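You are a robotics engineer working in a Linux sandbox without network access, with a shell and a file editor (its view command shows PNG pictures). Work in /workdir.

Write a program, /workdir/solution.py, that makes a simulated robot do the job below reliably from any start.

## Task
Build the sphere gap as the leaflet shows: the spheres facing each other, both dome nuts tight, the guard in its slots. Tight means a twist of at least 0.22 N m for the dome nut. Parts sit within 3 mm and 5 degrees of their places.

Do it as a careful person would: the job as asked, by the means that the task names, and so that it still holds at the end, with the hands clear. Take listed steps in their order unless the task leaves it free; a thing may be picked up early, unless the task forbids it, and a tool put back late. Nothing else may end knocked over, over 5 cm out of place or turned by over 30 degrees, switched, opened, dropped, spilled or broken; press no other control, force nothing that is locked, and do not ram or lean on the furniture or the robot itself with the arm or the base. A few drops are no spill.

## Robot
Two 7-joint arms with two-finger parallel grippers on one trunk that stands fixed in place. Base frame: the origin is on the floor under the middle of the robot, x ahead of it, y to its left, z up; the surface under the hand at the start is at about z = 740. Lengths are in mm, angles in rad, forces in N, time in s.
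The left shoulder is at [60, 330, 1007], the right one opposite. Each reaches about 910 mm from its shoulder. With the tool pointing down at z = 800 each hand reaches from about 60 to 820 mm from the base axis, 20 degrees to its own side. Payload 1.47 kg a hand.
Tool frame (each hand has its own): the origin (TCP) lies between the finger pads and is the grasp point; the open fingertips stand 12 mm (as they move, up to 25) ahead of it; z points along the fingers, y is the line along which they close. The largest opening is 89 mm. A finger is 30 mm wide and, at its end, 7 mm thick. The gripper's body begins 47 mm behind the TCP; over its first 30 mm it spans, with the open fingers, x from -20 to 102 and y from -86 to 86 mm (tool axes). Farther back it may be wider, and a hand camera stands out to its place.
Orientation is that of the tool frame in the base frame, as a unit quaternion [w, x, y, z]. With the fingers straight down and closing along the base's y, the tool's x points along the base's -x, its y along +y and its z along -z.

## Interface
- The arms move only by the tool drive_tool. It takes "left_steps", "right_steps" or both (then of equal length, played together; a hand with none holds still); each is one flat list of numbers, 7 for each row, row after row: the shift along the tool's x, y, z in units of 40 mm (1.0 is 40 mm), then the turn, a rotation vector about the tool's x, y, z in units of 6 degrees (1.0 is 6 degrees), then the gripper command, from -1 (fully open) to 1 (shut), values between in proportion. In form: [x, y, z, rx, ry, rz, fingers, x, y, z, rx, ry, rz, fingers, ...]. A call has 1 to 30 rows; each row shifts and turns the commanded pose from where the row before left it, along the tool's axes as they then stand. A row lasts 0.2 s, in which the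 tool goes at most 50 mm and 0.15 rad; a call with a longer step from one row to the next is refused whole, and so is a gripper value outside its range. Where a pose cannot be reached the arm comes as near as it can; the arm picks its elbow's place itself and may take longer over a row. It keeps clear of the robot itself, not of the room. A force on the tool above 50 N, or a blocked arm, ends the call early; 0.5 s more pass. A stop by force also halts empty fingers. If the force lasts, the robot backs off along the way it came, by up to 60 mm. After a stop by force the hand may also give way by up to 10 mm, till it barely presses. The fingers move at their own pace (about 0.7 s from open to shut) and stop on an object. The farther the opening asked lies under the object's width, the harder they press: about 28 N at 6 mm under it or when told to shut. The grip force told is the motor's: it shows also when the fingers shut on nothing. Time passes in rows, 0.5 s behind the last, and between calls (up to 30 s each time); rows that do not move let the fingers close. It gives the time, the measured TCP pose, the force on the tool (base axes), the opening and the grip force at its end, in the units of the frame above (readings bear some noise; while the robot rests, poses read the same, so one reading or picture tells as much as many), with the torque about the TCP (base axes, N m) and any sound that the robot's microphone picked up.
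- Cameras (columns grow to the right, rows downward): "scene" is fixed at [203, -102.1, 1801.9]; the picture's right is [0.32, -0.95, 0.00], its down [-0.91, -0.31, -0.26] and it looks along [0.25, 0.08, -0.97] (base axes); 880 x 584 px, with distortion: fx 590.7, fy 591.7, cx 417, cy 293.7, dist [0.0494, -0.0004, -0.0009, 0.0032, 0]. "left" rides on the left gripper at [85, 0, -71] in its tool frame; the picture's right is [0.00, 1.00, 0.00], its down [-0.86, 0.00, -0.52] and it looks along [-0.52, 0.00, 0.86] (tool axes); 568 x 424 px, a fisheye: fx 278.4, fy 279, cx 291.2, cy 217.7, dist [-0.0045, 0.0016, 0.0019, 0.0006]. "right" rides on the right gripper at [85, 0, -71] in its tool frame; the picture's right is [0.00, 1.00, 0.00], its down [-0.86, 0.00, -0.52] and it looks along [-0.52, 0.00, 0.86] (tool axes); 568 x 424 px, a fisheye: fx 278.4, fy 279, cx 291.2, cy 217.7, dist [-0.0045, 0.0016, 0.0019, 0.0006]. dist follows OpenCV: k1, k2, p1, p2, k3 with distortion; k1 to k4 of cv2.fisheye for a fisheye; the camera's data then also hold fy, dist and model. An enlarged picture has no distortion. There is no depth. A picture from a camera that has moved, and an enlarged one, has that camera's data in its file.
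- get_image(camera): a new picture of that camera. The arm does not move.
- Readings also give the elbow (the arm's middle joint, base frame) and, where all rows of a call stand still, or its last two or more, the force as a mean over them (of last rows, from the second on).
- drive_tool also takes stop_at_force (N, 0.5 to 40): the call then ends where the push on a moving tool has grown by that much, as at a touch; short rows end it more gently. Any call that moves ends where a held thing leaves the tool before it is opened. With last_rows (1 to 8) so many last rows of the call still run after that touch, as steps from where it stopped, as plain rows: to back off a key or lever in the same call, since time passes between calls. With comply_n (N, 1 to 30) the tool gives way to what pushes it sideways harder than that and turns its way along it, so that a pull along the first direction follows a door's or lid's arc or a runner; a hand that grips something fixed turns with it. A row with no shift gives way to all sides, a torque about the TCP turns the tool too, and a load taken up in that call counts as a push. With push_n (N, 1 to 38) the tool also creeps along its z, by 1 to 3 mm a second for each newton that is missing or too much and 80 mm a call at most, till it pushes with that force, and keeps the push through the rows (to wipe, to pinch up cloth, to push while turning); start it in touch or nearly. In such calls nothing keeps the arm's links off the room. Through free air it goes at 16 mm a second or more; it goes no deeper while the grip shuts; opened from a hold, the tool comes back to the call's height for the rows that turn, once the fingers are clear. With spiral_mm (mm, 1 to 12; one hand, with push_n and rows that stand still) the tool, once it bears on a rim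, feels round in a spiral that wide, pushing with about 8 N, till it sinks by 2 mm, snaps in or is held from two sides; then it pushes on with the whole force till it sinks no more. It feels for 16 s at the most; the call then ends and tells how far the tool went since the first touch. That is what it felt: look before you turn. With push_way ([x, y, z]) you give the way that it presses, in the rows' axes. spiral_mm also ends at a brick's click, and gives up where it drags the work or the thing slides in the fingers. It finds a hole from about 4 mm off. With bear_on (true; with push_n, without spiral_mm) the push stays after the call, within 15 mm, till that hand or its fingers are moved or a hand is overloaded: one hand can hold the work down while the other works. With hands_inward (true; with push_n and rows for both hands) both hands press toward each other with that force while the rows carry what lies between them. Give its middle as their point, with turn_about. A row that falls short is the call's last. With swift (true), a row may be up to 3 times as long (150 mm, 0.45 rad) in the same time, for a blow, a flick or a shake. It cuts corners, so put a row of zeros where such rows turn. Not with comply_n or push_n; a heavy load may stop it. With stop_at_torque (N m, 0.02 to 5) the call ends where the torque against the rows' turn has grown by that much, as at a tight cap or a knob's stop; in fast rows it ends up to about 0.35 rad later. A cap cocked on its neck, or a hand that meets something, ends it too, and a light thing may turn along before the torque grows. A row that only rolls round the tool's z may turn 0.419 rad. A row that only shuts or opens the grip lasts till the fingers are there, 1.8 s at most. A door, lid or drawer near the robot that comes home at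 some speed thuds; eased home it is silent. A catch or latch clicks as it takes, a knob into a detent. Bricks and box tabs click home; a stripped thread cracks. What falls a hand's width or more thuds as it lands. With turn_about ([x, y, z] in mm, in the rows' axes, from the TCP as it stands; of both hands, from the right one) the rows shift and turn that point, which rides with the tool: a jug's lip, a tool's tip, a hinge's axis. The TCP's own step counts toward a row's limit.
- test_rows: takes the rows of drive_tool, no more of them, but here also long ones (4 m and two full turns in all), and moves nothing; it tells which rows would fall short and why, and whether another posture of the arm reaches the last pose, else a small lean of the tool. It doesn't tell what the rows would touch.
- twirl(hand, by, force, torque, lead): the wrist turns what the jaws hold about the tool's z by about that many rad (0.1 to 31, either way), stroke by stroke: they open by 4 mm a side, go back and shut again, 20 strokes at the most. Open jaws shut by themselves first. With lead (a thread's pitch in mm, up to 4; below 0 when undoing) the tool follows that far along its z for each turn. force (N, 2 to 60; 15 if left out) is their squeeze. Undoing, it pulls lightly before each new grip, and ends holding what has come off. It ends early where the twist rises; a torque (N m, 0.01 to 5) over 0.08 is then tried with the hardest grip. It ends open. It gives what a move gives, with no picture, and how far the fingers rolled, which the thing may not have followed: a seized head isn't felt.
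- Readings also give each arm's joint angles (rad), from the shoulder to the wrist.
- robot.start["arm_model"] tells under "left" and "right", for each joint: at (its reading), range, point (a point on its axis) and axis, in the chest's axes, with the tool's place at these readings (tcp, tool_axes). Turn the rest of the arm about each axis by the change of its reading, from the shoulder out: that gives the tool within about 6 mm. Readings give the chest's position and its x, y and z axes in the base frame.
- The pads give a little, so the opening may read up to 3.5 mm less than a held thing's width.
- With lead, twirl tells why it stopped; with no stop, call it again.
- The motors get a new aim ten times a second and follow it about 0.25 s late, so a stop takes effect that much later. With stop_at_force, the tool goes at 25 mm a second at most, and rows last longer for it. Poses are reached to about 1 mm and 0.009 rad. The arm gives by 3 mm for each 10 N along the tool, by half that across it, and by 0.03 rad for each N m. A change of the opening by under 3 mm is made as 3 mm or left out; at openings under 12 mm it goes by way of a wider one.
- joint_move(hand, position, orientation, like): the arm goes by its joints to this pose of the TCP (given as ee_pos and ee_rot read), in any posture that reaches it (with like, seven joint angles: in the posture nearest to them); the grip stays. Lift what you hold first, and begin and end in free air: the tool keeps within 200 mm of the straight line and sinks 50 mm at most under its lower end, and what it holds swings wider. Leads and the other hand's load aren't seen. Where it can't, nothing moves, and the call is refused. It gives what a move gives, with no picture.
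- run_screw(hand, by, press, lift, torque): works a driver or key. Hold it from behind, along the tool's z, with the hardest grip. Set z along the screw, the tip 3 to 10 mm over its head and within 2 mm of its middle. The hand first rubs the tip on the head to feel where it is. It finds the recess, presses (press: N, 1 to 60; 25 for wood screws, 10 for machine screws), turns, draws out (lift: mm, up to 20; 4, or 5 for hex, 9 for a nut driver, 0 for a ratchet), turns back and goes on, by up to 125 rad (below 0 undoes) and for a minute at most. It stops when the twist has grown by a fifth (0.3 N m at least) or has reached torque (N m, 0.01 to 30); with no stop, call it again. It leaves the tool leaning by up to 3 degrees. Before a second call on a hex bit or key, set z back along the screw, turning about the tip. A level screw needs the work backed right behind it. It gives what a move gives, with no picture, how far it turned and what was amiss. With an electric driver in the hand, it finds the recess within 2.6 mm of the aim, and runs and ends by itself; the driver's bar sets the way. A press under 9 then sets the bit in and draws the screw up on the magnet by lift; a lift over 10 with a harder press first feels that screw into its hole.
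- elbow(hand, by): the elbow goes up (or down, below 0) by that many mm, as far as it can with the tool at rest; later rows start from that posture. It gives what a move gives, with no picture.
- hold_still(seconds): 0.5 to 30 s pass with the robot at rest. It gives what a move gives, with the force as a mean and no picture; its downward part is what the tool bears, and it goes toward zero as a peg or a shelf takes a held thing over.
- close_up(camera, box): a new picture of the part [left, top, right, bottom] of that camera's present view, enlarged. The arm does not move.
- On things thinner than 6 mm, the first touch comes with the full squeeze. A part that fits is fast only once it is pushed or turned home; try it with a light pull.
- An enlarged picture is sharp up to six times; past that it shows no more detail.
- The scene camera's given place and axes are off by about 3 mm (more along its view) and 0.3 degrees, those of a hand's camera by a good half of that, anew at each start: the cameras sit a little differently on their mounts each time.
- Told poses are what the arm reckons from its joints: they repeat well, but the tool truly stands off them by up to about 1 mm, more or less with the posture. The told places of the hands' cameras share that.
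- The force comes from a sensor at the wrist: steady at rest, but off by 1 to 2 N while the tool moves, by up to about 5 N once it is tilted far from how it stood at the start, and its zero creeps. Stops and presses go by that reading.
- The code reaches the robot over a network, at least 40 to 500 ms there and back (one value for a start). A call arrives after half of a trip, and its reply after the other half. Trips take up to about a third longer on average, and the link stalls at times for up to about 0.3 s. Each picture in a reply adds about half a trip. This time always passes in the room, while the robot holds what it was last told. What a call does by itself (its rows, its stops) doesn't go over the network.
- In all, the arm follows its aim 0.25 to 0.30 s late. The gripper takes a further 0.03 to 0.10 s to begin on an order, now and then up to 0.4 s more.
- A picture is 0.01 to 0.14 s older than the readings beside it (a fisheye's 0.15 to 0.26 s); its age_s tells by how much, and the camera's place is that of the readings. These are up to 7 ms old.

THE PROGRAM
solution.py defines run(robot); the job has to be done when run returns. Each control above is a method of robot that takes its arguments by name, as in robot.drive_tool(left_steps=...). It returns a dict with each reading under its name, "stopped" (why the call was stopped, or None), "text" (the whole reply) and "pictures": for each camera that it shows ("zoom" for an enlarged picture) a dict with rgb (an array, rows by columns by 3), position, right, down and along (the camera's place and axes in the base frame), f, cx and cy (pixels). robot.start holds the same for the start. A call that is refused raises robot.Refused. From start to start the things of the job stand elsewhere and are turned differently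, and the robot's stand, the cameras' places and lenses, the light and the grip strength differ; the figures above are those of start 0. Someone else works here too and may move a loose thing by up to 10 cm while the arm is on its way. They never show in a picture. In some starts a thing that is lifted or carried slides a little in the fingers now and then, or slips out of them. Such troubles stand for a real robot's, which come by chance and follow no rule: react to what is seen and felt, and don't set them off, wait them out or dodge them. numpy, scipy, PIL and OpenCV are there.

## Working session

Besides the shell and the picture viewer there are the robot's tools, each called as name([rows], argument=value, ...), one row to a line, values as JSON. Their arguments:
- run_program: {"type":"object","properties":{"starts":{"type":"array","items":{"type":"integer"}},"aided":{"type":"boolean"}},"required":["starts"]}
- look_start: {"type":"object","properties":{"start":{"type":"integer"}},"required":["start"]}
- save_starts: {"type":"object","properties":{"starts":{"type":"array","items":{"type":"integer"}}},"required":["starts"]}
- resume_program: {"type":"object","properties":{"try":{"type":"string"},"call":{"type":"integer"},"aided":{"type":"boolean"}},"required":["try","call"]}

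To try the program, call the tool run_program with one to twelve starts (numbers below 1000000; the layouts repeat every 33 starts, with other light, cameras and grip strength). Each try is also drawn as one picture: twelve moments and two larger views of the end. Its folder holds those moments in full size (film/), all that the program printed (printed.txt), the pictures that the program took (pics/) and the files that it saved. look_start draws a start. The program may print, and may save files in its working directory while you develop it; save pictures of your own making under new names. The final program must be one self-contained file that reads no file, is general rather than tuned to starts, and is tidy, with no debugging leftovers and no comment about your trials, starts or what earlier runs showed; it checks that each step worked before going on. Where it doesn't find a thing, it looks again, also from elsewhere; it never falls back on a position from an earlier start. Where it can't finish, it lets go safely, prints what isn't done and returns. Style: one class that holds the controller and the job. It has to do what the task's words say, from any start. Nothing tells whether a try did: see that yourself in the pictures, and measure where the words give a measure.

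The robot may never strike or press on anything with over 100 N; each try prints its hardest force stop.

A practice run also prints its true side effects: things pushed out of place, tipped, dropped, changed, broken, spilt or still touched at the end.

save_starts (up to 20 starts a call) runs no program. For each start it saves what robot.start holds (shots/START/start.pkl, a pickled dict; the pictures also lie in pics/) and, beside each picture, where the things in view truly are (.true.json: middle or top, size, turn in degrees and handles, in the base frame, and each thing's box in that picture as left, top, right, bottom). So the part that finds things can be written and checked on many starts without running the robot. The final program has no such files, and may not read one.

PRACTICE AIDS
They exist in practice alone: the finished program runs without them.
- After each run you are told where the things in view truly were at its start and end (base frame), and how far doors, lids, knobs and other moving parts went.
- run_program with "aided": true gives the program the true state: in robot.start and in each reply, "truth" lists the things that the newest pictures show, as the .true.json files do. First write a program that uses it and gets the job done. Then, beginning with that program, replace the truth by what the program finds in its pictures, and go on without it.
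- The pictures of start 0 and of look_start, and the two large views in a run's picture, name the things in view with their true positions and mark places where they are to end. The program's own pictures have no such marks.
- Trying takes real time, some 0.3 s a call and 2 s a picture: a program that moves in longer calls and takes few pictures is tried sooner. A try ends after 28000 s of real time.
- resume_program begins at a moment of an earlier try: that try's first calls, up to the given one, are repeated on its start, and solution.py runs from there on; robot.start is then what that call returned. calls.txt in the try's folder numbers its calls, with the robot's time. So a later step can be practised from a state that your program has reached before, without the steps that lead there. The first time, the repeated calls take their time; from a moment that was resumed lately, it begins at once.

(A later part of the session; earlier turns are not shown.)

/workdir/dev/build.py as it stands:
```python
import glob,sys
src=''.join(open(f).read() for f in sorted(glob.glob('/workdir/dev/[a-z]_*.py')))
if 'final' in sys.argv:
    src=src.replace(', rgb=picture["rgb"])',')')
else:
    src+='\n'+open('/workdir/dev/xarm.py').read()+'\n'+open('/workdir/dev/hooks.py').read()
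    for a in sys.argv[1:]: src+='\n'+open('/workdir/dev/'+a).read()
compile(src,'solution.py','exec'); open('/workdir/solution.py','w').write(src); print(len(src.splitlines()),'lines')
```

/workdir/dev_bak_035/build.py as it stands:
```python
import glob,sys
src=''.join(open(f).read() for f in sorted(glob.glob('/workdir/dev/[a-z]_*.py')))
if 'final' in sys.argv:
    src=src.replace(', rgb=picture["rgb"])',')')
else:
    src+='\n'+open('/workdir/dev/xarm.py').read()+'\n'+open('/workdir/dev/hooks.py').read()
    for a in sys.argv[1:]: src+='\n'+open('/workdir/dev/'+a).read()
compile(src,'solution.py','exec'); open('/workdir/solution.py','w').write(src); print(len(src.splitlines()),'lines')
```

```bash
cd /workdir/dev; python3 build.py final; cd ..; sed -n 1,420p solution.py
```

```text
1753 lines
"""Builds the sphere gap: two posts, two electrodes, two dome nuts and the guard."""
from contextlib import suppress
from functools import lru_cache, partial
from itertools import product
from types import SimpleNamespace as Record

import cv2
import numpy as np
from scipy.spatial import cKDTree
from scipy.spatial.transform import Rotation

TABLE = 740.0
LOWEST_ELBOW = TABLE + 320
HANDS = {"left": 1, "right": -1}
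FULL_OPENING = 89.0
UP = np.array([0.0, 0.0, 1.0])
DOWNWARD = np.diag([-1.0, 1.0, -1.0, 1.0])


# ---------------------------------------------------------------- poses

def pose(place=(0, 0, 0), turn=(0, 0, 0)):
    """A 4 x 4 pose from a place and a rotation vector."""
    result = np.eye(4)
    result[:3, :3] = cv2.Rodrigues(np.array(turn, float))[0]
    result[:3, 3] = place
    return result


def poses(places, turns):
    """Many poses at once."""
    places, turns = np.broadcast_arrays(np.array(places, float), np.array(turns, float))
    result = np.tile(np.eye(4), (len(places), 1, 1))
    result[:, :3, :3] = Rotation.from_rotvec(turns.copy()).as_matrix()
    result[:, :3, 3] = places
    return result


def spin(axis, degrees):
    return pose(turn=np.eye(3)["xyz".index(axis)] * np.radians(degrees))


def raised(frame, height):
    return pose(UP * height) @ frame


def inverse(frame):
    return np.linalg.inv(frame)


def carry(frame, points):
    """Points of a frame (or of many frames) in its parent's axes."""
    return points @ np.swapaxes(frame[..., :3, :3], -1, -2) + frame[..., None, :3, 3]


def length(vectors):
    return np.linalg.norm(vectors, axis=-1)


def unit(vectors):
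    return vectors / np.maximum(length(vectors), 1e-9)[..., None]


def turn_of(frame):
    return Rotation.from_matrix(frame[:3, :3]).as_rotvec()


def close_by(one, other, shift=20.0, degrees=20.0):
    miss = inverse(one) @ other
    return length(miss[:3, 3]) < shift and length(turn_of(miss)) < np.radians(degrees)


def wrapped(angle):
    return (angle + np.pi) % (2 * np.pi) - np.pi


def lean_and_yaw(tool):
    """Splits a tool's orientation into a turn about the vertical and a lean after it."""
    axis = np.cross(-UP, tool[:3, 2])
    lean = unit(axis) * np.arctan2(length(axis), -tool[2, 2])
    level = pose(turn=-lean) @ tool @ DOWNWARD
    return lean, np.arctan2(level[1, 0], level[0, 0])


def between(start, end, shares, laps=0):
    """Tool poses on the straight way from start to end, with whole extra laps of yaw."""
    (lean0, yaw0), (lean1, yaw1) = lean_and_yaw(start), lean_and_yaw(end)
    shares = np.asarray(shares, float)[:, None]
    yaws = yaw0 + shares * (wrapped(yaw1 - yaw0) + 2 * np.pi * laps)
    places = start[:3, 3] + shares * (end[:3, 3] - start[:3, 3])
    return poses(places, lean0 + shares * (lean1 - lean0)) @ poses((0, 0, 0), yaws * UP) @ DOWNWARD


def rows_along(path):
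    """The shifts (mm) and turns (degrees) in the tool's own axes that lead along a path."""
    steps = inverse(path[:-1]) @ path[1:]
    return np.c_[steps[:, :3, 3], Rotation.from_matrix(steps[:, :3, :3]).as_rotvec(degrees=True)]


# ---------------------------------------------------------------- the arm

def arm_state(arm, joints):
    """The tool's pose in the chest's axes and each joint's point and axis."""
    frame, points, axes = np.eye(4), [], []
    for point, axis, angle in zip(arm.points, arm.axes, joints - arm.zero):
        points.append(frame[:3, :3] @ point + frame[:3, 3])
        axes.append(frame[:3, :3] @ axis)
        step = pose(turn=axis * angle)
        step[:3, 3] = point - step[:3, :3] @ point
        frame = frame @ step
    return frame @ arm.tool, np.array(points), np.array(axes)


def follow(arm, joints, path):
    """The joint angles at the end of a path of tool poses, and the least room on the way:
    below zero, a joint nears its end or the elbow sinks to where it might touch things."""
    room = np.inf
    for target in inverse(arm.chest) @ path:
        for _ in range(8):
            tool, points, axes = arm_state(arm, joints)
            miss = np.r_[(target[:3, 3] - tool[:3, 3]) / 300, turn_of(target @ inverse(tool))]
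            if length(miss) < 0.01:
                break
            gain = np.c_[np.cross(axes, tool[:3, 3] - points) / 300, axes].T
            joints = joints + gain.T @ np.linalg.solve(gain @ gain.T + 0.003 * np.eye(6), miss)
        else:
            return joints, -np.inf
        play = np.minimum(joints - arm.range[:, 0], arm.range[:, 1] - joints).min()
        room = min(room, play - 0.12, (carry(arm.chest, points)[3, 2] - LOWEST_ELBOW) / 500)
    return joints, room


# ---------------------------------------------------------------- shapes

SIDES = unit(np.array([side for side in np.mgrid[-2:3, -2:3, -2:3].reshape(3, -1).T
                       if np.abs(side).max() == 2], np.float32))


def block(paint, x, y, z, role="solid"):
    """A box between the given limits. Roles: solid, clear (see-through), mark (only its rim
    shows) and bulk (takes room, shows no edge)."""
    limits = np.array([(-side, side) if np.isscalar(side) else side for side in (x, y, z)], float)
    return Record(paint=paint, role=role, middle=limits.mean(1), half=np.ptp(limits, axis=1) / 2,
                  round=np.zeros(3, bool))


def drum(paint, radius, z, x=0.0, y=0.0, role="solid"):
    piece = block(paint, (x - radius, x + radius), (y - radius, y + radius), z, role)
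    piece.round[:2] = True
    return piece


def ball(paint, radius, z):
    piece = drum(paint, radius, z)
    piece.round[:] = True
    return piece


def packed(pieces):
    return Record(**{key: np.array([getattr(piece, key) for piece in pieces]).reshape(-1, 3)
                     for key in ("middle", "half", "round")})


def distance(solids, points):
    """How far points lie outside a set of solids."""
    nearest = np.full(len(points), np.inf, np.float32)
    points = np.ascontiguousarray(points.T, np.float32)
    for middle, half, curved in zip(np.float32(solids.middle), np.float32(solids.half), solids.round):
        offsets = np.abs(points - middle[:, None])
        beyond = offsets - half[:, None]
        if curved[0]:
            beyond[curved] = -1e3
            beyond[0] = (np.sqrt(((offsets / half[:, None])[curved] ** 2).sum(0)) - 1) * half[0]
        nearest = np.minimum(nearest, np.sqrt((np.maximum(beyond, 0) ** 2).sum(0)) + np.minimum(beyond.max(0), 0))
    return nearest


def hidden(solids, points, eye, grow=-0.4):
    """Which points the solids hide from the eye."""
    half = np.maximum(solids.half + grow, 0.05)
    start = (points[:, None] - solids.middle) / half
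    way = (eye - points)[:, None] / half + 1e-9
    ends = np.stack([(-1 - start) / way, (1 - start) / way])
    near, far = ends.min(0).max(-1), ends.max(0).min(-1)
    a = (way * way * solids.round).sum(-1) + 1e-12
    b = (start * way * solids.round).sum(-1) / a
    root = b * b - ((start * start * solids.round).sum(-1) - 1) / a
    span = np.sqrt(np.maximum(root, 0))
    return ((np.maximum(near, np.maximum(-b - span, 0)) < np.minimum(far, np.minimum(span - b, 1)))
            & (root > 0)).any(1)


def subdivided(line, scale, spacing):
    steps = np.ceil(length(np.diff(line, axis=0) * scale) / spacing).astype(int)
    return np.concatenate([np.linspace(a, b, n, endpoint=False)
                           for a, b, n in zip(line, line[1:], steps)] + [line[-1:]])


def facets(piece, spacing):
    """A piece's surface as small facets (place, normal, area) and the edges between them
    (place, direction, the normals at both sides, length)."""
    if piece.round[0]:
        angles = np.linspace(0, 2 * np.pi, 4 * int(4 + piece.half[0] / 2) + 1)
        ring = np.c_[np.cos(angles), np.sin(angles)]
    else:
        corners = np.array([(1, 1), (-1, 1), (-1, -1), (1, -1), (1, 1)], float)
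        ring = subdivided(corners, piece.half[:2], spacing)
    if piece.round[2]:
        angles = np.linspace(0.01, np.pi - 0.01, 29)
        side = np.c_[np.sin(angles), -np.cos(angles)]
    else:
        corners = np.array([(0.01, -1), (1, -1), (1, 1), (0.01, 1)])
        side = subdivided(corners, (piece.half[:2].max(), piece.half[2]), spacing)
    grid = np.dstack([side[:, None, :1] * ring, np.tile(side[:, 1:], len(ring))])
    grid = grid * piece.half + piece.middle
    normals = np.cross(grid[:-1, 1:] - grid[1:, :-1], grid[1:, 1:] - grid[:-1, :-1])
    middles = (grid[:-1, :-1] + grid[1:, 1:] + grid[:-1, 1:] + grid[1:, :-1]) / 4
    faces = np.dstack([middles, unit(normals), length(normals) / 2]).reshape(-1, 7)
    normals = unit(normals)
    edges = np.concatenate([
        np.dstack([(a + b) / 2, unit(b - a), one, other, length(b - a)]).reshape(-1, 13)
        for a, b, one, other in (
            (grid[1:-1, :-1], grid[1:-1, 1:], normals[:-1], normals[1:]),
            (grid[:-1, :-1], grid[1:, :-1], np.roll(normals, 1, axis=1), normals))])
    return faces, edges[(edges[:, 6:9] * edges[:, 9:12]).sum(1) < 0.9999]


def seen_edges(model, eye):
    """The edges of a thing that face an eye in its frame, with the directions across them."""
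    rays = unit(eye - model.edges)
    facing = np.einsum("nsk,nk->ns", model.sides, rays) > 0
    rim = facing[:, 0] != facing[:, 1]
    index = np.flatnonzero(rim | (model.sharp & facing[:, 0]))
    index = index[~hidden(model.opaque, model.edges[index] + UP * 2.5 * model.through[index, None], eye)]
    outward, rays, sharp = model.sides[index].sum(1), rays[index], model.sharp[index]
    across = np.cross(np.where(sharp[:, None], model.along[index], np.cross(outward, rays)), rays)
    return Record(places=model.edges[index], rim=rim[index], index=index,
                  weights=model.weights[index] * np.where(sharp, length(across), 0.8),
                  across=unit(across) * np.where((across * outward).sum(1) < 0, -1, 1)[:, None])


def probes(model, faces, edges, spacing):
    """Places where each paint should show and, just outside the outline, where it should not,
    with the weight that each has from each side; and a sample of the edges seen from each side."""
    chance, paints = np.random.default_rng(0), np.unique(faces[:, 7])
    inner, outer = (np.concatenate([
        chance.choice(rows[rows[:, column] == paint], count // len(paints))
        for paint in paints]) for rows, column, count in ((faces, 7, 300), (edges, 13, 180)))
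    halo = outer[:, :3] + 2 * spacing * unit(outer[:, 6:9] + outer[:, 9:12])
    weights, rims = [], []
    for side in SIDES:
        seen = ~hidden(model.opaque, inner[:, :3] + 0.5 * inner[:, 3:6], 1e4 * side)
        clear = ~hidden(model.solids, halo - 1e3 * side, 1e4 * side, spacing / 2)
        weights.append(np.r_[seen * np.maximum(inner[:, 3:6] @ side, 0), -0.4 * clear])
        line = seen_edges(model, 1e4 * side)
        of_paint = edges[line.index, 13].astype(int)
        running = np.cumsum(line.weights / np.bincount(of_paint, line.weights)[of_paint] ** 0.7)
        chosen = np.searchsorted(running, running[-1] * np.arange(0.5, 80) / 80)
        rims.append(np.r_[line.places[chosen], (line.places + line.across)[chosen]])
    return Record(places=np.r_[inner[:, :3], halo].astype(np.float32), weights=np.float32(weights),
                  paints=np.r_[inner[:, 7], outer[:, 13]].astype(int), rims=np.float32(rims))


def shape(pieces, spacing=2.5):
    """A rigid thing: its solids, samples of its surface, its edges and probes of its looks."""
    solids = packed([piece for piece in pieces if piece.role != "mark"])
    opaque = packed([piece for piece in pieces if piece.role in ("solid", "bulk")])
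    faces, edges = [], []
    for number, piece in enumerate(pieces):
        skin, rims = facets(piece, spacing)
        paint = list(PAINTS).index(piece.paint)
        if piece.role == "mark":
            rims = rims[rims[:, 2] > piece.middle[2] + piece.half[2] - 1e-6]
            rims[:, 6:12] = np.r_[UP, UP]
        else:
            skin = skin[distance(solids, skin[:, :3] + 0.3 * skin[:, 3:6]) > 0]
            faces.append(np.c_[skin, np.full((len(skin), 2), (paint, number))])
            rims = rims[distance(solids, rims[:, :3] + 0.2 * (rims[:, 6:9] + rims[:, 9:12])) > 0.05]
        rims[:, 12] *= 0.5 if piece.role == "clear" else 1
        if piece.role != "bulk":
            edges.append(np.c_[rims, np.full((len(rims), 2), (paint, piece.role == "mark"))])
    faces, edges = np.concatenate(faces), np.concatenate(edges)
    cells = np.round(np.c_[faces[:, :3] / (1.4 * spacing), 0.6 * faces[:, 3:6]])
    faces = faces[np.unique(cells, axis=0, return_index=True)[1]]
    sharp = ((edges[:, 6:9] * edges[:, 9:12]).sum(1) < 0.5) | (edges[:, 14] > 0)
    low, high = faces[:, :3].min(0), faces[:, :3].max(0)
    model = Record(solids=solids, opaque=opaque, middle=(low + high) / 2, half=(high - low) / 2,
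                   skin=faces[:, :3], paints=faces[:, 7].astype(int), parts=faces[:, 8].astype(int),
                   edges=edges[:, :3], along=edges[:, 3:6], sides=edges[:, 6:12].reshape(-1, 2, 3),
                   weights=edges[:, 12], sharp=sharp, through=edges[:, 14] > 0)
    model.probes = probes(model, faces, edges, spacing)
    cloud = np.r_[model.edges[sharp], model.skin]
    model.cloud = cloud[np.unique(np.round(cloud / (1.7 * spacing)), axis=0, return_index=True)[1]]
    return model


# ---------------------------------------------------------------- the kit, in mm

# Beside the table's grey: lightness and its spread, the two tints, their spread along and across.
PAINTS = {
    "table": (0.0, 0.25, 0.0, 0.0, 0.025, 0.025),
    "brass": (0.0, 0.5, 0.33, 0.8, 0.3, 0.06),
    "yellow": (0.4, 0.25, 0.19, 0.33, 0.2, 0.04),
    "copper": (0.1, 0.45, 0.56, 0.41, 0.17, 0.04),
    "wood": (0.1, 0.3, 0.41, 0.47, 0.09, 0.025),
    "plate": (-0.35, 0.25, 0.45, 0.18, 0.13, 0.025),
    "glaze": (-0.2, 0.4, 0.3, 0.08, 0.16, 0.03),
    "steel": (0.35, 0.45, 0.06, 0.04, 0.05, 0.025),
    "black": (-0.55, 0.3, 0.06, 0.03, 0.04, 0.025),
    "paper": (0.35, 0.35, 0.1, 0.11, 0.03, 0.02),
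    "glass": (0.45, 0.22, -0.04, 0.015, 0.05, 0.03),
}
SOCKET_X, SOCKET_TOP, SLOT_Y, SLOT_TOP = 75.0, 33.2, 32.0, 23.0

SHAPES = {
    "base": shape(
        [block("plate", 120, 54, (0, 14))]
        + [piece for side in (1, -1) for piece in (
            drum("steel", 20, (14, SOCKET_TOP), side * SOCKET_X),
            block("black", side * SOCKET_X + np.array([-8.25, 8.25]), 8.25, (20, SOCKET_TOP), "mark"),
            block("steel", 45, side * SLOT_Y + np.array([-6.8, 6.8]), (14, SLOT_TOP)),
            drum("steel", 5.5, (14, 15.3), side * 109.5, 44),
            drum("steel", 5.5, (14, 15.3), side * 109.5, -44))]),
    "post": shape(
        [block("steel", 8, 8, (0, 18)), drum("steel", 18, (18, 27)),
         drum("glaze", 13, (27, 92.6), role="bulk"), block("brass", 26, 12, (92.6, 104.3)),
         drum("brass", 10, (104.3, 124), role="bulk")]
        + [drum("glaze", 18.8, (29.2 + 13 * shed, 30.4 + 13 * shed)) for shed in range(5)], 2),
    "electrode": shape(
        [drum("black", 11.8, (-60.8, -29)), drum("steel", 4.8, (-29, 27)),
         drum("steel", 7, (27, 32)), ball("copper", 19.85, (30.1, 69.8))], 2),
    "nut": shape([drum("brass", 16.7, (0.4, 13)), ball("brass", 16, (3.6, 23.8)),
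                  drum("brass", 12.7, (0, 1))], 2),
    "guard": shape(
        [block("glass", 40, 34, (141.6, 145.2), "clear"), drum("black", 10.7, (145.5, 167.6))]
        + [piece for side in (1, -1) for piece in (
            block("glass", 40, side * SLOT_Y + np.array([-2, 2]), (0, 141.6), "clear"),
            block("yellow", 40.2, side * SLOT_Y + np.array([-2.2, 2.2]), (20.9, 28)))], 3),
    "holder": shape(
        [block("wood", 55, 105, (0, 10))]
        + [piece for x in (32, -32) for piece in (
            drum("wood", 21, (10, 32), x, 70), drum("black", 11.5, (20, 32), x, 70, "mark"))]
        + [piece for y in (-74.5, -4.5) for piece in (
            block("wood", 26, (y - 12.5, y + 12.5), (10, 32)),
            block("wood", 12.5, (y - 12.5, y - 6.5), (32, 40)),
            block("wood", 12.5, (y + 6.5, y + 12.5), (32, 40)))], 3),
    "leaflet": shape([block("paper", 210, (0, 3), (0, 304))], 6),
    "next bench": shape([block("table", (-640, -372), (-300, 22), (0, 110)),
                         block("table", (-640, -372), (22, 220), (0, 26))], 12),
    "open fingers": shape(
        [piece for side in (1, -1) for piece in (
            block("black", 14.6, side * 48.5 + np.array([-4.0, 4.0]), (-25, 11.1)),
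            block("black", 15, side * 48.5 + np.array([-4.5, 4.5]), (-26, -16), "bulk"))], 1.5),
}


# ---------------------------------------------------------------- pictures

def pixels(view, points):
    """Where points of the base frame show in a view."""
    camera = view.camera.astype(points.dtype)
    x, y, z = np.moveaxis((points - camera[:3, 3]) @ camera[:3, :3], -1, 0)
    if view.lens is None:
        scale = 1 / np.maximum(z, 1.0)
    else:
        radius = np.sqrt(x * x + y * y + 1e-6)
        angle, bend = np.arctan2(radius, z), 0.0
        for term in view.lens[::-1]:
            bend = (bend + term) * angle * angle
        scale = angle * (1 + bend) / radius
    return np.stack([x * scale * view.focus[0] + view.centre[0], y * scale * view.focus[1] + view.centre[1]], -1)


def sampled(image, places):
    """The image's values at pixel places; zero outside it."""
    flat = places.reshape(-1, 2).astype(np.float32)
    rows = np.pad(flat, ((0, 512 - len(flat) % 512), (0, 0))).reshape(-1, 512, 2)
    values = cv2.remap(image, rows, None, cv2.INTER_LINEAR)
    return values.reshape(-1, *image.shape[2:])[:len(flat)].reshape(places.shape[:-1] + image.shape[2:])


def in_sight(view, points, others=()):
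    """Which points lie in the picture, hidden neither by the hand nor by other things."""
    eye = view.camera[:3, 3]
    free = sampled(view.valid, pixels(view, points)) > 0.99
    for solids, frame, grow in [(view.hand, view.tool, 1.5)] + [
            (item.shape.opaque, item.frame, 0.0) for item in [*others, *view.screens]]:
        back = inverse(frame)
        free[free] = ~hidden(solids, carry(back, points[free]), carry(back, eye[None]), grow)
    return free


def outline(model, frame, view, others=()):
    """The edges of a thing that a view shows. For the hand's own parts, others is None."""
    line = seen_edges(model, carry(inverse(frame), view.camera[None, :3, 3]))
    places = carry(frame, line.places)
    keep = line.rim if others is None else in_sight(view, places, others)
    return Record(places=places[keep], across=line.across[keep] @ frame[:3, :3].T, weights=line.weights[keep])


def edge_marks(model, frame, view, others, reach):
    """Looks across each edge of a thing for the steps in the picture, up to reach mm away."""
    line = outline(model, frame, view, others)
    middle = pixels(view, line.places)
    step = pixels(view, line.places + line.across) - middle
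    line.grain = 1 / np.maximum(length(step), 1e-3)
    if not len(middle):
        return None
    count = int(np.clip(reach / np.median(line.grain), 3, 45)) + 2
    offsets = np.arange(-count, count + 1.0)
    step = unit(step)
    places = middle[:, None] + offsets[:, None] * step[:, None]
    beside = step[:, None, ::-1] * (-1.5, 1.5)
    tones = sum(sampled(view.tones, places + k * beside) for k in (-1, 0, 1)) / 3
    slope = length(tones[:, 2:] - tones[:, :-2])
    slope *= sampled(view.valid, places[:, 1:-1]) > 0.99
    low, peak, high = slope[:, :-2], slope[:, 1:-1], slope[:, 2:]
    crest = (peak > low) & (peak >= high)
    shift = np.clip((high - low) / (2 * (2 * peak - low - high) + 1e-9), -0.5, 0.5)
    line.offsets = (offsets[2:-2] + shift) * line.grain[:, None]
```

```bash
cd /workdir; sed -n 420,900p solution.py
```

```text
    line.offsets = (offsets[2:-2] + shift) * line.grain[:, None]
    line.strength = crest * peak ** 2 / (peak ** 2 + view.faint ** 2)
    return line


def pulled(line, moved, width):
    """Where the nearby steps draw each edge, and how firmly."""
    gaps = line.offsets - moved[:, None]
    width = np.hypot(width, 0.7 * line.grain)[:, None]
    pull = line.strength ** 2 * np.exp(-0.5 * (gaps / width) ** 2)
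    total = pull.sum(1)
    return (pull * gaps).sum(1) / (total + 1e-9), total / (total + 0.25)


def levers(line, frame):
    """How far each edge moves across itself for a small shift and turn of a frame."""
    arms = (line.places - frame[:3, 3]) @ frame[:3, :3]
    across = line.across @ frame[:3, :3]
    return np.c_[across, np.cross(arms, across)]


def fitted(model, frame, views, others=(), reach=6.0, slack=(10, 10, 10, 0.2, 0.2, 0.2), pivot=None):
    """Moves a thing till its edges lie on the pictures' steps. The slack says how far it may
    shift and turn along the axes of the pivot. Gives the pose and the share of edges met."""
    pivot = frame if pivot is None else pivot
    held, stiff = inverse(pivot) @ frame, np.diag(1 / np.array(slack, float) ** 2)
    total, met = np.zeros(6), 0.0
    for span in (reach, reach / 2, min(reach / 3, 2.0)):
        now = pivot @ pose(total[:3], total[3:])
        lines = [line for line in (edge_marks(model, now @ held, view, others, span)
                                   for view in views) if line]
        if not lines:
            return frame, 0.0
        gains, change = [levers(line, now) for line in lines], np.zeros(6)
        for width in np.geomspace(span / 2, span / 6, 6):
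            matrix, drive = stiff.copy(), -stiff @ (total + change)
            for line, gain in zip(lines, gains):
                gaps, line.firm = pulled(line, gain @ change, width)
                weights = line.firm * line.weights / (4 * (0.25 + line.grain ** 2))
                matrix += gain.T @ (gain * weights[:, None])
                drive += gain.T @ (weights * gaps)
            change += np.linalg.solve(matrix, drive)
        total += change
        met = sum(line.firm @ line.weights for line in lines) / sum(line.weights.sum() for line in lines)
    return pivot @ pose(total[:3], total[3:]) @ held, met


def camera_mount(base, wide_views, base_views):
    """How a hand's camera sits off its told place, from its own fingers nearby and the base afar."""
    stiff = np.diag(1 / np.array([1.5, 1.5, 2, 0.002, 0.002, 0.002, 5, 5, 0.3, 5e-4, 5e-4, 0.03]) ** 2)
    total = np.zeros(12)
    for width in np.geomspace(2.5, 0.5, 8):
        mount, frame = pose(total[:3], total[3:6]), base @ pose(total[6:9], total[9:])
        matrix, drive = stiff.copy(), -stiff @ total
        for views, kind, trust in ((wide_views, "open fingers", 0.3), (base_views, "base", 0.05)):
            for view in views:
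                view.camera, fixed = view.told @ mount, kind == "base"
                line = edge_marks(SHAPES[kind], frame if fixed else view.tool, view,
                                  () if fixed else None, 3.5 * width)
                if line:
                    gaps, firm = pulled(line, np.zeros(len(line.places)), width)
                    weights = trust * firm * line.weights / (4 * (0.25 + line.grain ** 2))
                    gain = np.c_[-levers(line, view.camera), fixed * levers(line, frame)]
                    matrix += gain.T @ (gain * weights[:, None])
                    drive += gain.T @ (weights * gaps)
        total += np.linalg.solve(matrix, drive)
    return pose(total[:3], total[3:6]), base @ pose(total[6:9], total[9:])


# ---------------------------------------------------------------- the hand

def tip_lead(opening):
    """How far the fingertips stand ahead of the TCP."""
    return float(np.interp(opening, (0, 22, 34, 50, 70, 89), (25.1, 25.4, 24.8, 23, 19, 12.3)))


def hand_pieces(opening):
    """The gripper in its tool frame: the two pads first, the camera and its stalk last."""
    inner, tip = opening / 2, tip_lead(opening)
    knee_y = np.interp(opening, (0, 34, 89), (53, 69, 87))
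    knee_z = np.interp(opening, (0, 34, 89), (-33, -42, -60))
    fingers = [block("black", x, sorted(side * np.array(y)), z) for x, y, z in (
        (16, (inner, inner + 7), (tip - 40, tip)),
        (8, (inner + 5, inner + 14.5), (tip - 45, tip - 8.5)),
        (14, (inner + 1, inner + 20), (-50, tip - 40)),
        (10, (inner + 15, inner + 36), (-70, tip - 50)),
        (8, (45, knee_y), (-90, knee_z))) for side in (1, -1)]
    return fingers + [
        block("paper", (-19, 31), 53, (-85, -47)), block("paper", (-30, 37), 53, (-150, -85)),
        block("black", (-57, -30), 18, (-122, -81)), drum("paper", 40, (-300, -150)),
        block("black", (35, 80), 6, (-128, -88)), block("black", (74, 112), 15, (-101, -65))]


def make_view(picture, tool, opening):
    camera = pose(picture["position"])
    axes = np.array([picture[key] for key in ("right", "down", "along")], float).T
    camera[:3, :3] = Rotation.from_matrix(axes).as_matrix()
    rgb = np.asarray(picture["rgb"], np.float32)
    wide = picture.get("model") == "fisheye"
    logs = np.log(cv2.GaussianBlur(rgb, (0, 0), 0.7) + 12)
    tones = np.dstack([logs.mean(2), 1.5 * (logs[..., 0] - logs[..., 1]), 1.2 * (logs[..., 1] - logs[..., 2])])
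    valid = np.zeros(rgb.shape[:2], np.float32)
    valid[2:-2, 2:-2] = 1
    centre = float(picture["cx"]), float(picture["cy"])
    if wide:
        valid *= length(np.dstack(np.mgrid[:len(valid), :valid.shape[1]][::-1]) - centre) < 280
    slopes = length(tones[2:] - tones[:-2])
    return Record(camera=camera, told=camera, tool=tool, hand=packed(hand_pieces(opening)[:-2]),
                  focus=(float(picture["f"]), float(picture.get("fy", picture["f"]))), centre=centre,
                  lens=[float(term) for term in picture["dist"]] if wide else None, tones=tones, valid=valid,
                  screens=[], faint=0.04 + 2 * float(np.median(slopes)))


# ---------------------------------------------------------------- finding things by their paints

HAND = shape(hand_pieces(FULL_OPENING)[:-5], 6)


def grid(xs, ys, z=TABLE):
    return np.stack(np.meshgrid(xs, ys, [z]), -1).reshape(-1, 3).astype(float)


def table_tones(view, middle):
    """The tones that a view shows where the table should be."""
    ground = grid(middle[0] + np.arange(-180, 130, 8), middle[1] + np.arange(-280, 281, 8))
    return sampled(view.tones, pixels(view, ground[in_sight(view, ground)]))


def table_tint(views, middle):
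    """The commonest tint on the table: the colour cast of the camera that took the views."""
    tints = np.concatenate([table_tones(view, middle)[:, 1:] for view in views])
    tint = np.median(tints, 0)
    for width in (0.2, 0.1, 0.05, 0.03, 0.02):
        tint = np.average(tints, 0, np.exp(-0.5 * (length(tints - tint) / width) ** 2) + 1e-12)
    return tint


def covered(view, points, pieces):
    """The pixels within the outline of each group of points."""
    mask = np.zeros(view.valid.shape, np.uint8)
    places = np.clip(pixels(view, points), -3000, 3000).astype(np.int32)
    for piece in np.unique(pieces):
        cv2.fillConvexPoly(mask, cv2.convexHull(places[pieces == piece]), 1)
    return cv2.dilate(mask, np.ones((3, 3), np.uint8)) > 0


def read_paints(view, tint, middle):
    """Notes for each pixel of a view how likely it shows each paint."""
    tones = table_tones(view, middle)
    grey = tones[length(tones[:, 1:] - tint) < 0.04, 0]
    level = np.median(grey if len(grey) > 20 else view.tones[..., 0])
    light, red, yellow = np.moveaxis(view.tones - np.float32([level, *tint]), -1, 0)
    odds = []
    for mean, spread, a, b, along, across in PAINTS.values():
        cos, sin = (float(f(np.arctan2(b, a))) for f in (np.cos, np.sin))
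        miss = (((light - mean) / spread) ** 2 + (((red - a) * cos + (yellow - b) * sin) / along) ** 2
                + (((yellow - b) * cos - (red - a) * sin) / across) ** 2)
        odds.append((1 + miss / 8) ** -5.5 / (spread * along * across) ** 0.7)
    odds = np.array(odds)
    view.paints = np.float16(odds / (odds.sum(0) + 2))
    view.claimed = np.full(light.shape, 0.15, np.float32)
    view.open = view.valid * ~covered(view, carry(view.tool, HAND.skin), HAND.parts)
    across, down = (cv2.Sobel(view.tones, -1, *order) / 4 for order in ((1, 0), (0, 1)))
    steps = np.array([((across * np.cos(angle) + down * np.sin(angle)) ** 2).sum(-1)
                      for angle in np.arange(8) * np.pi / 8], np.float32)
    steps = steps / (steps + view.faint ** 2) * (steps / (steps.max(0) + 1e-9)) ** 3
    view.steps = np.float16([cv2.GaussianBlur(step, (0, 0), 0.8) for step in steps])


def claim(thing, views):
    """Marks the pixels that a thing explains, so that they speak for no other thing."""
    model = thing.shape
    points = carry(thing.frame, model.skin)
    for view in views:
        rim = np.zeros(view.open.size, np.uint8)
        rim[cells(view, pixels(view, outline(model, thing.frame, view).places))] = 1
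        view.steps[:, cv2.dilate(rim.reshape(view.open.shape), np.ones((3, 3), np.uint8)) > 0] *= 0.3
        for paint in np.unique(model.paints):
            chosen = model.paints == paint
            mask = covered(view, points[chosen], model.parts[chosen])
            if thing.kind == "leaflet" or thing.fixed and thing.kind in ("post", "electrode", "nut"):
                view.open[mask] *= 0.2
                view.claimed[mask] = np.maximum(view.claimed[mask], 0.6 * view.paints[1:, mask].max(0))
            else:
                view.claimed[mask] = np.maximum(view.claimed[mask], view.paints[paint][mask])


def cells(view, places):
    """The running numbers of the pixels at these places."""
    height, width = view.open.shape
    return (np.clip(places[..., 1] + 0.5, 0, height - 1).astype(np.int32) * width
            + np.clip(places[..., 0] + 0.5, 0, width - 1).astype(np.int32))


def likeness(model, frames, views, stride=1, edges=0.7):
    """How well the paints and the edges of a thing in each of many poses agree with the views."""
    probes, frames = model.probes, frames.astype(np.float32)
    points, paints = carry(frames, probes.places[::stride]), probes.paints[::stride]
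    gain, weight = 0.0, 0.015 * len(paints) * len(views)
    met, count = 0.0, 5.0 * len(views)
    for view in views:
        rays = np.einsum("nk,nkj->nj", view.camera[:3, 3] - points.mean(1), frames[:, :3, :3])
        sides, at = (rays @ SIDES.T).argmax(1), cells(view, pixels(view, points))
        share = probes.weights[sides, ::stride] * view.open.take(at)
        fresh = view.paints.take(paints * view.open.size + at) - view.claimed.take(at)
        gain += (share * np.maximum(fresh, np.where(share > 0, -0.15, 0))).sum(1)
        weight += np.maximum(share, 0).sum(1)
        if edges:
            inner, outer = np.split(pixels(view, carry(frames, probes.rims[sides])), 2, axis=1)
            ways = np.round(np.arctan2(*(outer - inner).T[::-1]).T * 8 / np.pi).astype(np.int32) % 8
            at = cells(view, inner)
            met += (view.open.take(at) * view.steps.take(ways * view.open.size + at)).sum(1)
            count += view.open.take(at).sum(1)
    return gain / weight + edges * met / count


def shaken(known, frames, steps):
    """Poses shifted and turned about the thing's plainest spot."""
    pivots = poses(carry(frames, np.array([known.spot]))[:, 0], (0, 0, 0))
    return pivots @ poses(steps[:, :3], steps[:, 3:]) @ inverse(pivots) @ frames


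def climbed(known, model, frame, views, boldness=1.0):
    """The pose nearby with the best likeness; on the way the thing is tried turned all round."""
    chance, frames, tries = np.random.default_rng(0), frame[None], np.arange(72)
    for scale in (0.8, None, 0.5, 0.3, None, 0.4, 0.2, 0.1):
        steps = (scale or 0.15) * boldness * chance.normal(size=(72, 6)) * known.spread
        if scale:
            parents = frames[tries % len(frames)]
        else:
            axis = UP if known.round else frames[0, :3, 2]
            parents = shaken(known, frames[:1], np.outer(tries * known.swing, np.r_[0, 0, 0, axis]))
        frames = np.r_[frames, shaken(known, parents, steps)]
        lowest = carry(frames, model.skin[::9])[..., 2].min(1)
        scores = likeness(model, frames, views, 2) - 0.03 * np.maximum(TABLE - 1 - lowest, 0)
        frames = frames[np.argsort(-scores)[:5]]
    return frames[0]


def candidates(kind, places, views, count):
    """The most promising poses of a kind of thing that rests at one of the places, best first."""
    model, known, chance, found = SHAPES[kind], KINDS[kind], np.random.default_rng(0), []
    for rest, yaws in known.rests:
        rest = pose(-carry(rest, model.middle[None])[0] * (1, 1, 0)) @ rest
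        frames = poses(places, (0, 0, 0)) @ np.array([spin("z", yaw) @ rest for yaw in yaws])[:, None]
        scores = np.concatenate([likeness(model, row, views, 9, 0) for row in frames])
        frames = frames.reshape(-1, 4, 4)[np.argsort(-scores)[:400]]
        frames = np.tile(frames, (4, 1, 1))
        frames = shaken(known, frames, 0.6 * chance.normal(size=(len(frames), 6)) * known.spread)
        scores, middles = likeness(model, frames, views, 4), carry(frames, model.middle[None])[:, 0]
        for _ in range(count):
            best = scores.argmax()
            found.append(climbed(known, model, frames[best], views))
            scores[length(middles - middles[best]) < 2.5 * known.step] -= 0.15
    return np.array(found)[np.argsort(-likeness(model, np.array(found), views))]


def habits(step, spread, rests, spot=0, swing=5, round=False):
    """How a kind of thing is looked for: the grid's step, the spread of trials, the ways it rests
    (tilt, roll, height, yaws) and the place of its plainest spot along its axis."""
    return Record(step=step, spread=np.array(spread), spot=(0, 0, spot), swing=np.radians(swing), round=round,
                  rests=[(raised(spin("y", tilt) @ spin("z", roll), height), range(*yaws))
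                         for tilt, roll, height, yaws in rests])


KINDS = {
    "base": habits(16, (8, 8, 0, 0, 0, 0.1), [(0, 0, 0, (0, 180, 12))], swing=0),
    "leaflet": habits(24, (12, 30, 0, 0, 0, 0.06), [(30, -90, 0, (-40, 41, 8))], swing=0),
    "holder": habits(24, (12, 12, 0, 0, 0, 0.12), [(0, 0, 0, (0, 360, 15))], swing=180),
    "guard": habits(14, (7, 7, 3, 0.03, 0.03, 0.15), [
        (0, 0, 0, (0, 180, 15)), (0, 0, 18, (75, 106, 15)),
        (90, 90, 34, (0, 360, 20)), (90, 0, 40, (0, 360, 20))], spot=84),
    "post": habits(16, (7, 7, 7, 0.15, 0.15, 0.2), [
        (0, 0, 4, (0, 180, 45)), (90, 45, 22, (0, 360, 24)), (50, 45, 6, (0, 360, 30))], spot=104),
    "electrode": habits(16, (7, 7, 7, 0.12, 0.12, 0.15), [
        (86, 0, 18, (0, 360, 20)), (90, 0, 34, (0, 360, 20))], spot=50, round=True),
    "nut": habits(10, (5, 5, 4, 0, 0, 0), [(0, 0, 3, (1,))], spot=10, round=True),
}


def painted(views, middle):
    for hand in HANDS:
        mine = [view for view in views if view.side == hand]
        tint = table_tint(mine, middle)
        for view in mine:
            read_paints(view, tint, middle)
    return views


# ---------------------------------------------------------------- where things belong

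STEPS = {"post": 2, "electrode": 2, "nut": 2, "guard": 1}
POST_SEAT, ROD_HEIGHT, NUT_HEIGHT, NUT_TRAVEL, GUARD_SEAT = 16.0, 111.0, 120.0, 4.0, 14.0
ENTRY = {"post": 18.0, "electrode": 18.0, "nut": 4.0, "guard": 9.0}
# The tilts at which a nut stays put, and one from which it falls back on its feet.
NUT_RESTS, SELF_RIGHTING = (0, 107, 146, 180), 30


def thing(kind, frame, fixed=False, model=None):
    """Something on the bench. A fixed one is not to be moved: furniture or a part in its seat."""
    return Record(kind=kind, shape=model or SHAPES[kind], frame=frame, fixed=fixed, tight=False, views=[])


def middle_of(item):
    return carry(item.frame, item.shape.middle[None])[0]


def nearness(item, places):
    """How near a thing comes to any of the places, seen from above."""
    points = np.array([place.frame[:2, 3] for place in places])
    return length(carry(item.frame, item.shape.cloud)[:, None, :2] - points).min()


def settle(item):
    """Sets a thing that all but stands upright quite so, and one that all but rests on the table on it."""
    if item.kind == "electrode":
        item.frame[2, 3] += np.clip(TABLE - carry(item.frame, item.shape.skin)[:, 2].min(), 0, 3.5)
    elif item.kind != "leaflet" and tilt_of(item.frame[:3, 2]) < (15 if item.kind == "nut" else 4):
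        pivot = pose(middle_of(item))
        item.frame = pivot @ pose(turn=np.cross(item.frame[:3, 2], UP)) @ inverse(pivot) @ item.frame
        if item.frame[2, 3] < TABLE + 3:
            item.frame[2, 3] = TABLE


def tilt_of(axes):
    """The angle in degrees between the vertical and these directions."""
    return np.degrees(np.arccos(np.clip(axes[..., 2], -1, 1)))


def seats(kind, base, things):
    """Where parts of a kind belong, each place with the thing that bears it there."""
    if kind == "guard":
        return [Record(frame=raised(base.frame, GUARD_SEAT), bearer=base)]
    found = []
    for side in (1, -1):
        socket = base.frame @ pose((side * SOCKET_X, 0, POST_SEAT)) @ spin("z", 90 + side * 90)
        if kind == "post":
            found.append(Record(frame=socket, bearer=base))
        for post in things:
            if kind != "post" and post.kind == "post" and post.fixed and sits(post, socket, 3):
                top = post.frame @ spin("z", 180 * (post.frame[:3, 0] @ socket[:3, 0] < 0))
                rod = pose(UP * ROD_HEIGHT) @ spin("y", 90)
                found.append(Record(frame=top @ (rod if kind == "electrode" else pose(UP * NUT_HEIGHT)), bearer=post))
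    return found


def sits(part, frame, slack=1.0):
    """Whether a part is at the given place, allowing for its symmetry and a nut's travel."""
    miss = middle_of(part) - carry(frame, part.shape.middle[None])[0]
    off, askew = inverse(frame) @ part.frame, 0.0
    if part.kind == "nut":
        miss[2] -= np.clip(miss[2], -NUT_TRAVEL, 0)
    else:
        askew = max(tilt_of(off[:3, 2]), 0 if KINDS[part.kind].round else np.degrees(abs(off[1, 0])))
    return max(length(miss[:2]) / 2.5, abs(miss[2]) / 4, askew / 4) < slack


def open_seats(kind, base, things):
    return [seat for seat in seats(kind, base, things)
            if not any(part.kind == kind and part.fixed and sits(part, seat.frame, 3) for part in things)]


def in_leaflet(points, things):
    """Whether points lie in or behind the leaflet, whose pictures show parts too."""
    for item in things:
        if item.kind == "leaflet":
            across, behind, _ = carry(inverse(item.frame), points).T
            return (np.abs(across) < item.shape.half[0]) & (behind > -8)
    return np.zeros(len(points), bool)


def things_in(views, base, before):
    """All things that the views show. Seated parts keep what was known of them if they still show
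    or are clamped by a tight nut."""
    def stays(part):
        return (any(nut.tight and length((nut.frame - part.frame)[:2, 3]) < 10 for nut in before)
                or likeness(part.shape, part.frame[None], views)[0] > (0.4 if part.kind == "nut" else 0.18))

    claim(base, views)
    things = [base] + [part for part in before if part.fixed and part.kind in STEPS and stays(part)]
    for part in things[1:]:
        claim(part, views)
    for kind in ("leaflet", "holder", "guard", "post", "electrode", "nut"):
        model, known = SHAPES[kind], KINDS[kind]
        count = STEPS.get(kind, 1) - sum(item.kind == kind for item in things)
        if not count:
            continue
        places = carry(base.frame, grid(np.arange(-410, 361, known.step), np.arange(-290, 221, known.step), 0))
        likely = (open_seats(kind, base, things) if kind in STEPS else []) + [old for old in before if old.kind == kind]
        frames = np.array([*candidates(kind, places[~in_leaflet(places, things)], views, 2 * count + 1),
                           *(climbed(known, model, place.frame, views, 0.3) for place in likely)])
        frames = list(frames[~in_leaflet(carry(frames, model.middle[None])[:, 0], things)])
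        for _ in range(min(count, len(frames))):
            scores = likeness(model, np.array(frames), views)
            if scores.max() < 0.27:
                break
            item = thing(kind, frames.pop(scores.argmax()), kind not in STEPS)
            item.frame, _ = fitted(model, item.frame, views, things, 5,
                                   known.spread + (0, 0, 0.3, 0.002, 0.002, 0.002), pose(middle_of(item)))
            settle(item)
            things.append(item)
            claim(item, views)
    return things


def studied(part, wide_views, others):
    """The pose of a part that is not upright, tried in its enlarged views with all rolls."""
    slack, pivot = (5, 5, 5, 0.15, 0.15, 0.15), pose(middle_of(part))
    trials = [fitted(part.shape, part.frame @ pose(UP * along) @ spin("z", roll), part.views, others, 7, slack, pivot)
              for roll in range(0, 1 if KINDS[part.kind].round else 180, 20) for along in (-7, 0, 7)]
    frame = max(trials, key=lambda trial: trial[1])[0]
    return fitted(part.shape, frame, part.views + wide_views, others, 3, slack, pivot)[0]


def way_up(nut, view, others):
    """The pose in which a nut rests on what is under it, judged from a close view."""
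    middle, points, trials = middle_of(nut), scenery(others).points, []
    floor = points[(length(points[:, :2] - middle[:2]) < 8) & (points[:, 2] < middle[2]), 2].max(initial=TABLE)
    view = Record(**{**vars(view), "tones": cv2.GaussianBlur(view.tones, (0, 0), 1.5)})
    for tilt, way, yaw in product(NUT_RESTS, (UP, middle - view.camera[:3, 3]), range(0, 360, 20)):
        rest = spin("z", yaw) @ pose((2, 0, 0)) @ spin("y", tilt) @ pose(-nut.shape.middle)
        pivot = pose(middle + way * (floor - carry(rest, nut.shape.skin)[:, 2].min() - middle[2]) / way[2])
        trials.append(fitted(nut.shape, pivot @ rest, [view], others, 7, (5, 5, 1, 0.03, 0.03, 0.2), pivot))
    frame = max(trials, key=lambda trial: trial[1])[0]
    return nut.frame if tilt_of((inverse(nut.frame) @ frame)[:3, 2]) < 10 else frame


def level_roll(frame):
    """The turn about a frame's z, in degrees, that brings its y level or, if it is upright, square."""
    x, y = (0.02, 0, 1) @ frame[:3, :2]
    return np.degrees(np.arctan2(y, x))


def alike(part, frame):
    """The poses in which a part looks as it does in the given one."""
    if KINDS[part.kind].round:
        rolls = level_roll(frame) - level_roll(part.frame) + np.arange(0, 360, 15)
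    else:
        rolls = np.array([0, 180])
    return frame @ poses((0, 0, 0), np.outer(np.radians(rolls), UP))


def parking(part, base, things, lean=None):
    """Free places on the table for a part, at its usual rest or with a lean, and their costs."""
    spots = carry(base.frame, grid(np.arange(-280, 281, 20), np.arange(-60, 161, 20), 0))
    others = [item for item in things if item is not part]
    outlines = cKDTree(np.concatenate([carry(item.frame, item.shape.cloud)[:, :2] for item in others]))
    costs = (length(spots - middle_of(part)) + length(spots - base.frame[:3, 3])) / 250
    costs += (np.maximum(110 - outlines.query(spots[:, :2])[0], 0) / 30) ** 2
    costs[length(spots - base.frame[:3, 3]) < 130] = np.inf
    rest = spin("y", -lean) @ spin("z", -level_roll(part.frame)) if lean else KINDS[part.kind].rests[0][0]
    rest = pose(-carry(rest, part.shape.middle[None])[0]) @ rest
    rest = raised(rest, 5 * (lean == SELF_RIGHTING) - carry(rest, part.shape.skin)[:, 2].min())
    found = []
    for _ in range(14):
        best = costs.argmin()
        for yaw in range(0, 360, 20):
            frame = pose(spots[best]) @ spin("z", yaw) @ rest
            points = carry(frame, part.shape.cloud[::5])
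            on_table = (np.abs(carry(inverse(base.frame), points)[:, :2] - (0, 40)) < (310, 160)).all()
            if on_table and outlines.query(points[:, :2])[0].min() > 20:
                found.append(Record(frame=frame, bearer=None, cost=costs[best]))
        costs[length(spots - spots[best]) < 50] = np.inf
    return found


# ---------------------------------------------------------------- room for the hand

MARGINS = {"base": 2.0, "holder": 2.5, "leaflet": 5.0, "next bench": 3.0, "hand": 10.0}
HOVER, TRAVEL_HEIGHT, MOST_TILT, LEVEL = 70.0, TABLE + 225, 62.0, 92.0
NUT_WIDTH, NUT_OPENING = 33.4, 44.0

# Places along the part's axis, width, ways round it, pitches, depths on the pads, cost, whether it is
# good for seating and, for a grip off the axis, how far off.
ALL_ROUND = range(0, 360, 15)
GRIPS = {
    "post": [((98.5,), 24.0, (0, 180), (0, 15, 30, 45), (7.5,), 0.0, True),
             ((98.5,), 24.0, (0, 180), (60, 75, 90), (12,), 0.5, False),
             ((98.5,), 52.0, (90, 270), (0, 15, 30, 45), (9, 5), 1.5, True),
             ((68.8, 75.0, 55.8), 37.6, ALL_ROUND, (45, 60, 75, 90, 120), (9, 13, 6), 1.0, False)],
    "electrode": [((-45.0, -51.0), 23.6, ALL_ROUND, (-90, -75, -105, -60, -120), (9, 6, 4), 0.0, True),
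```

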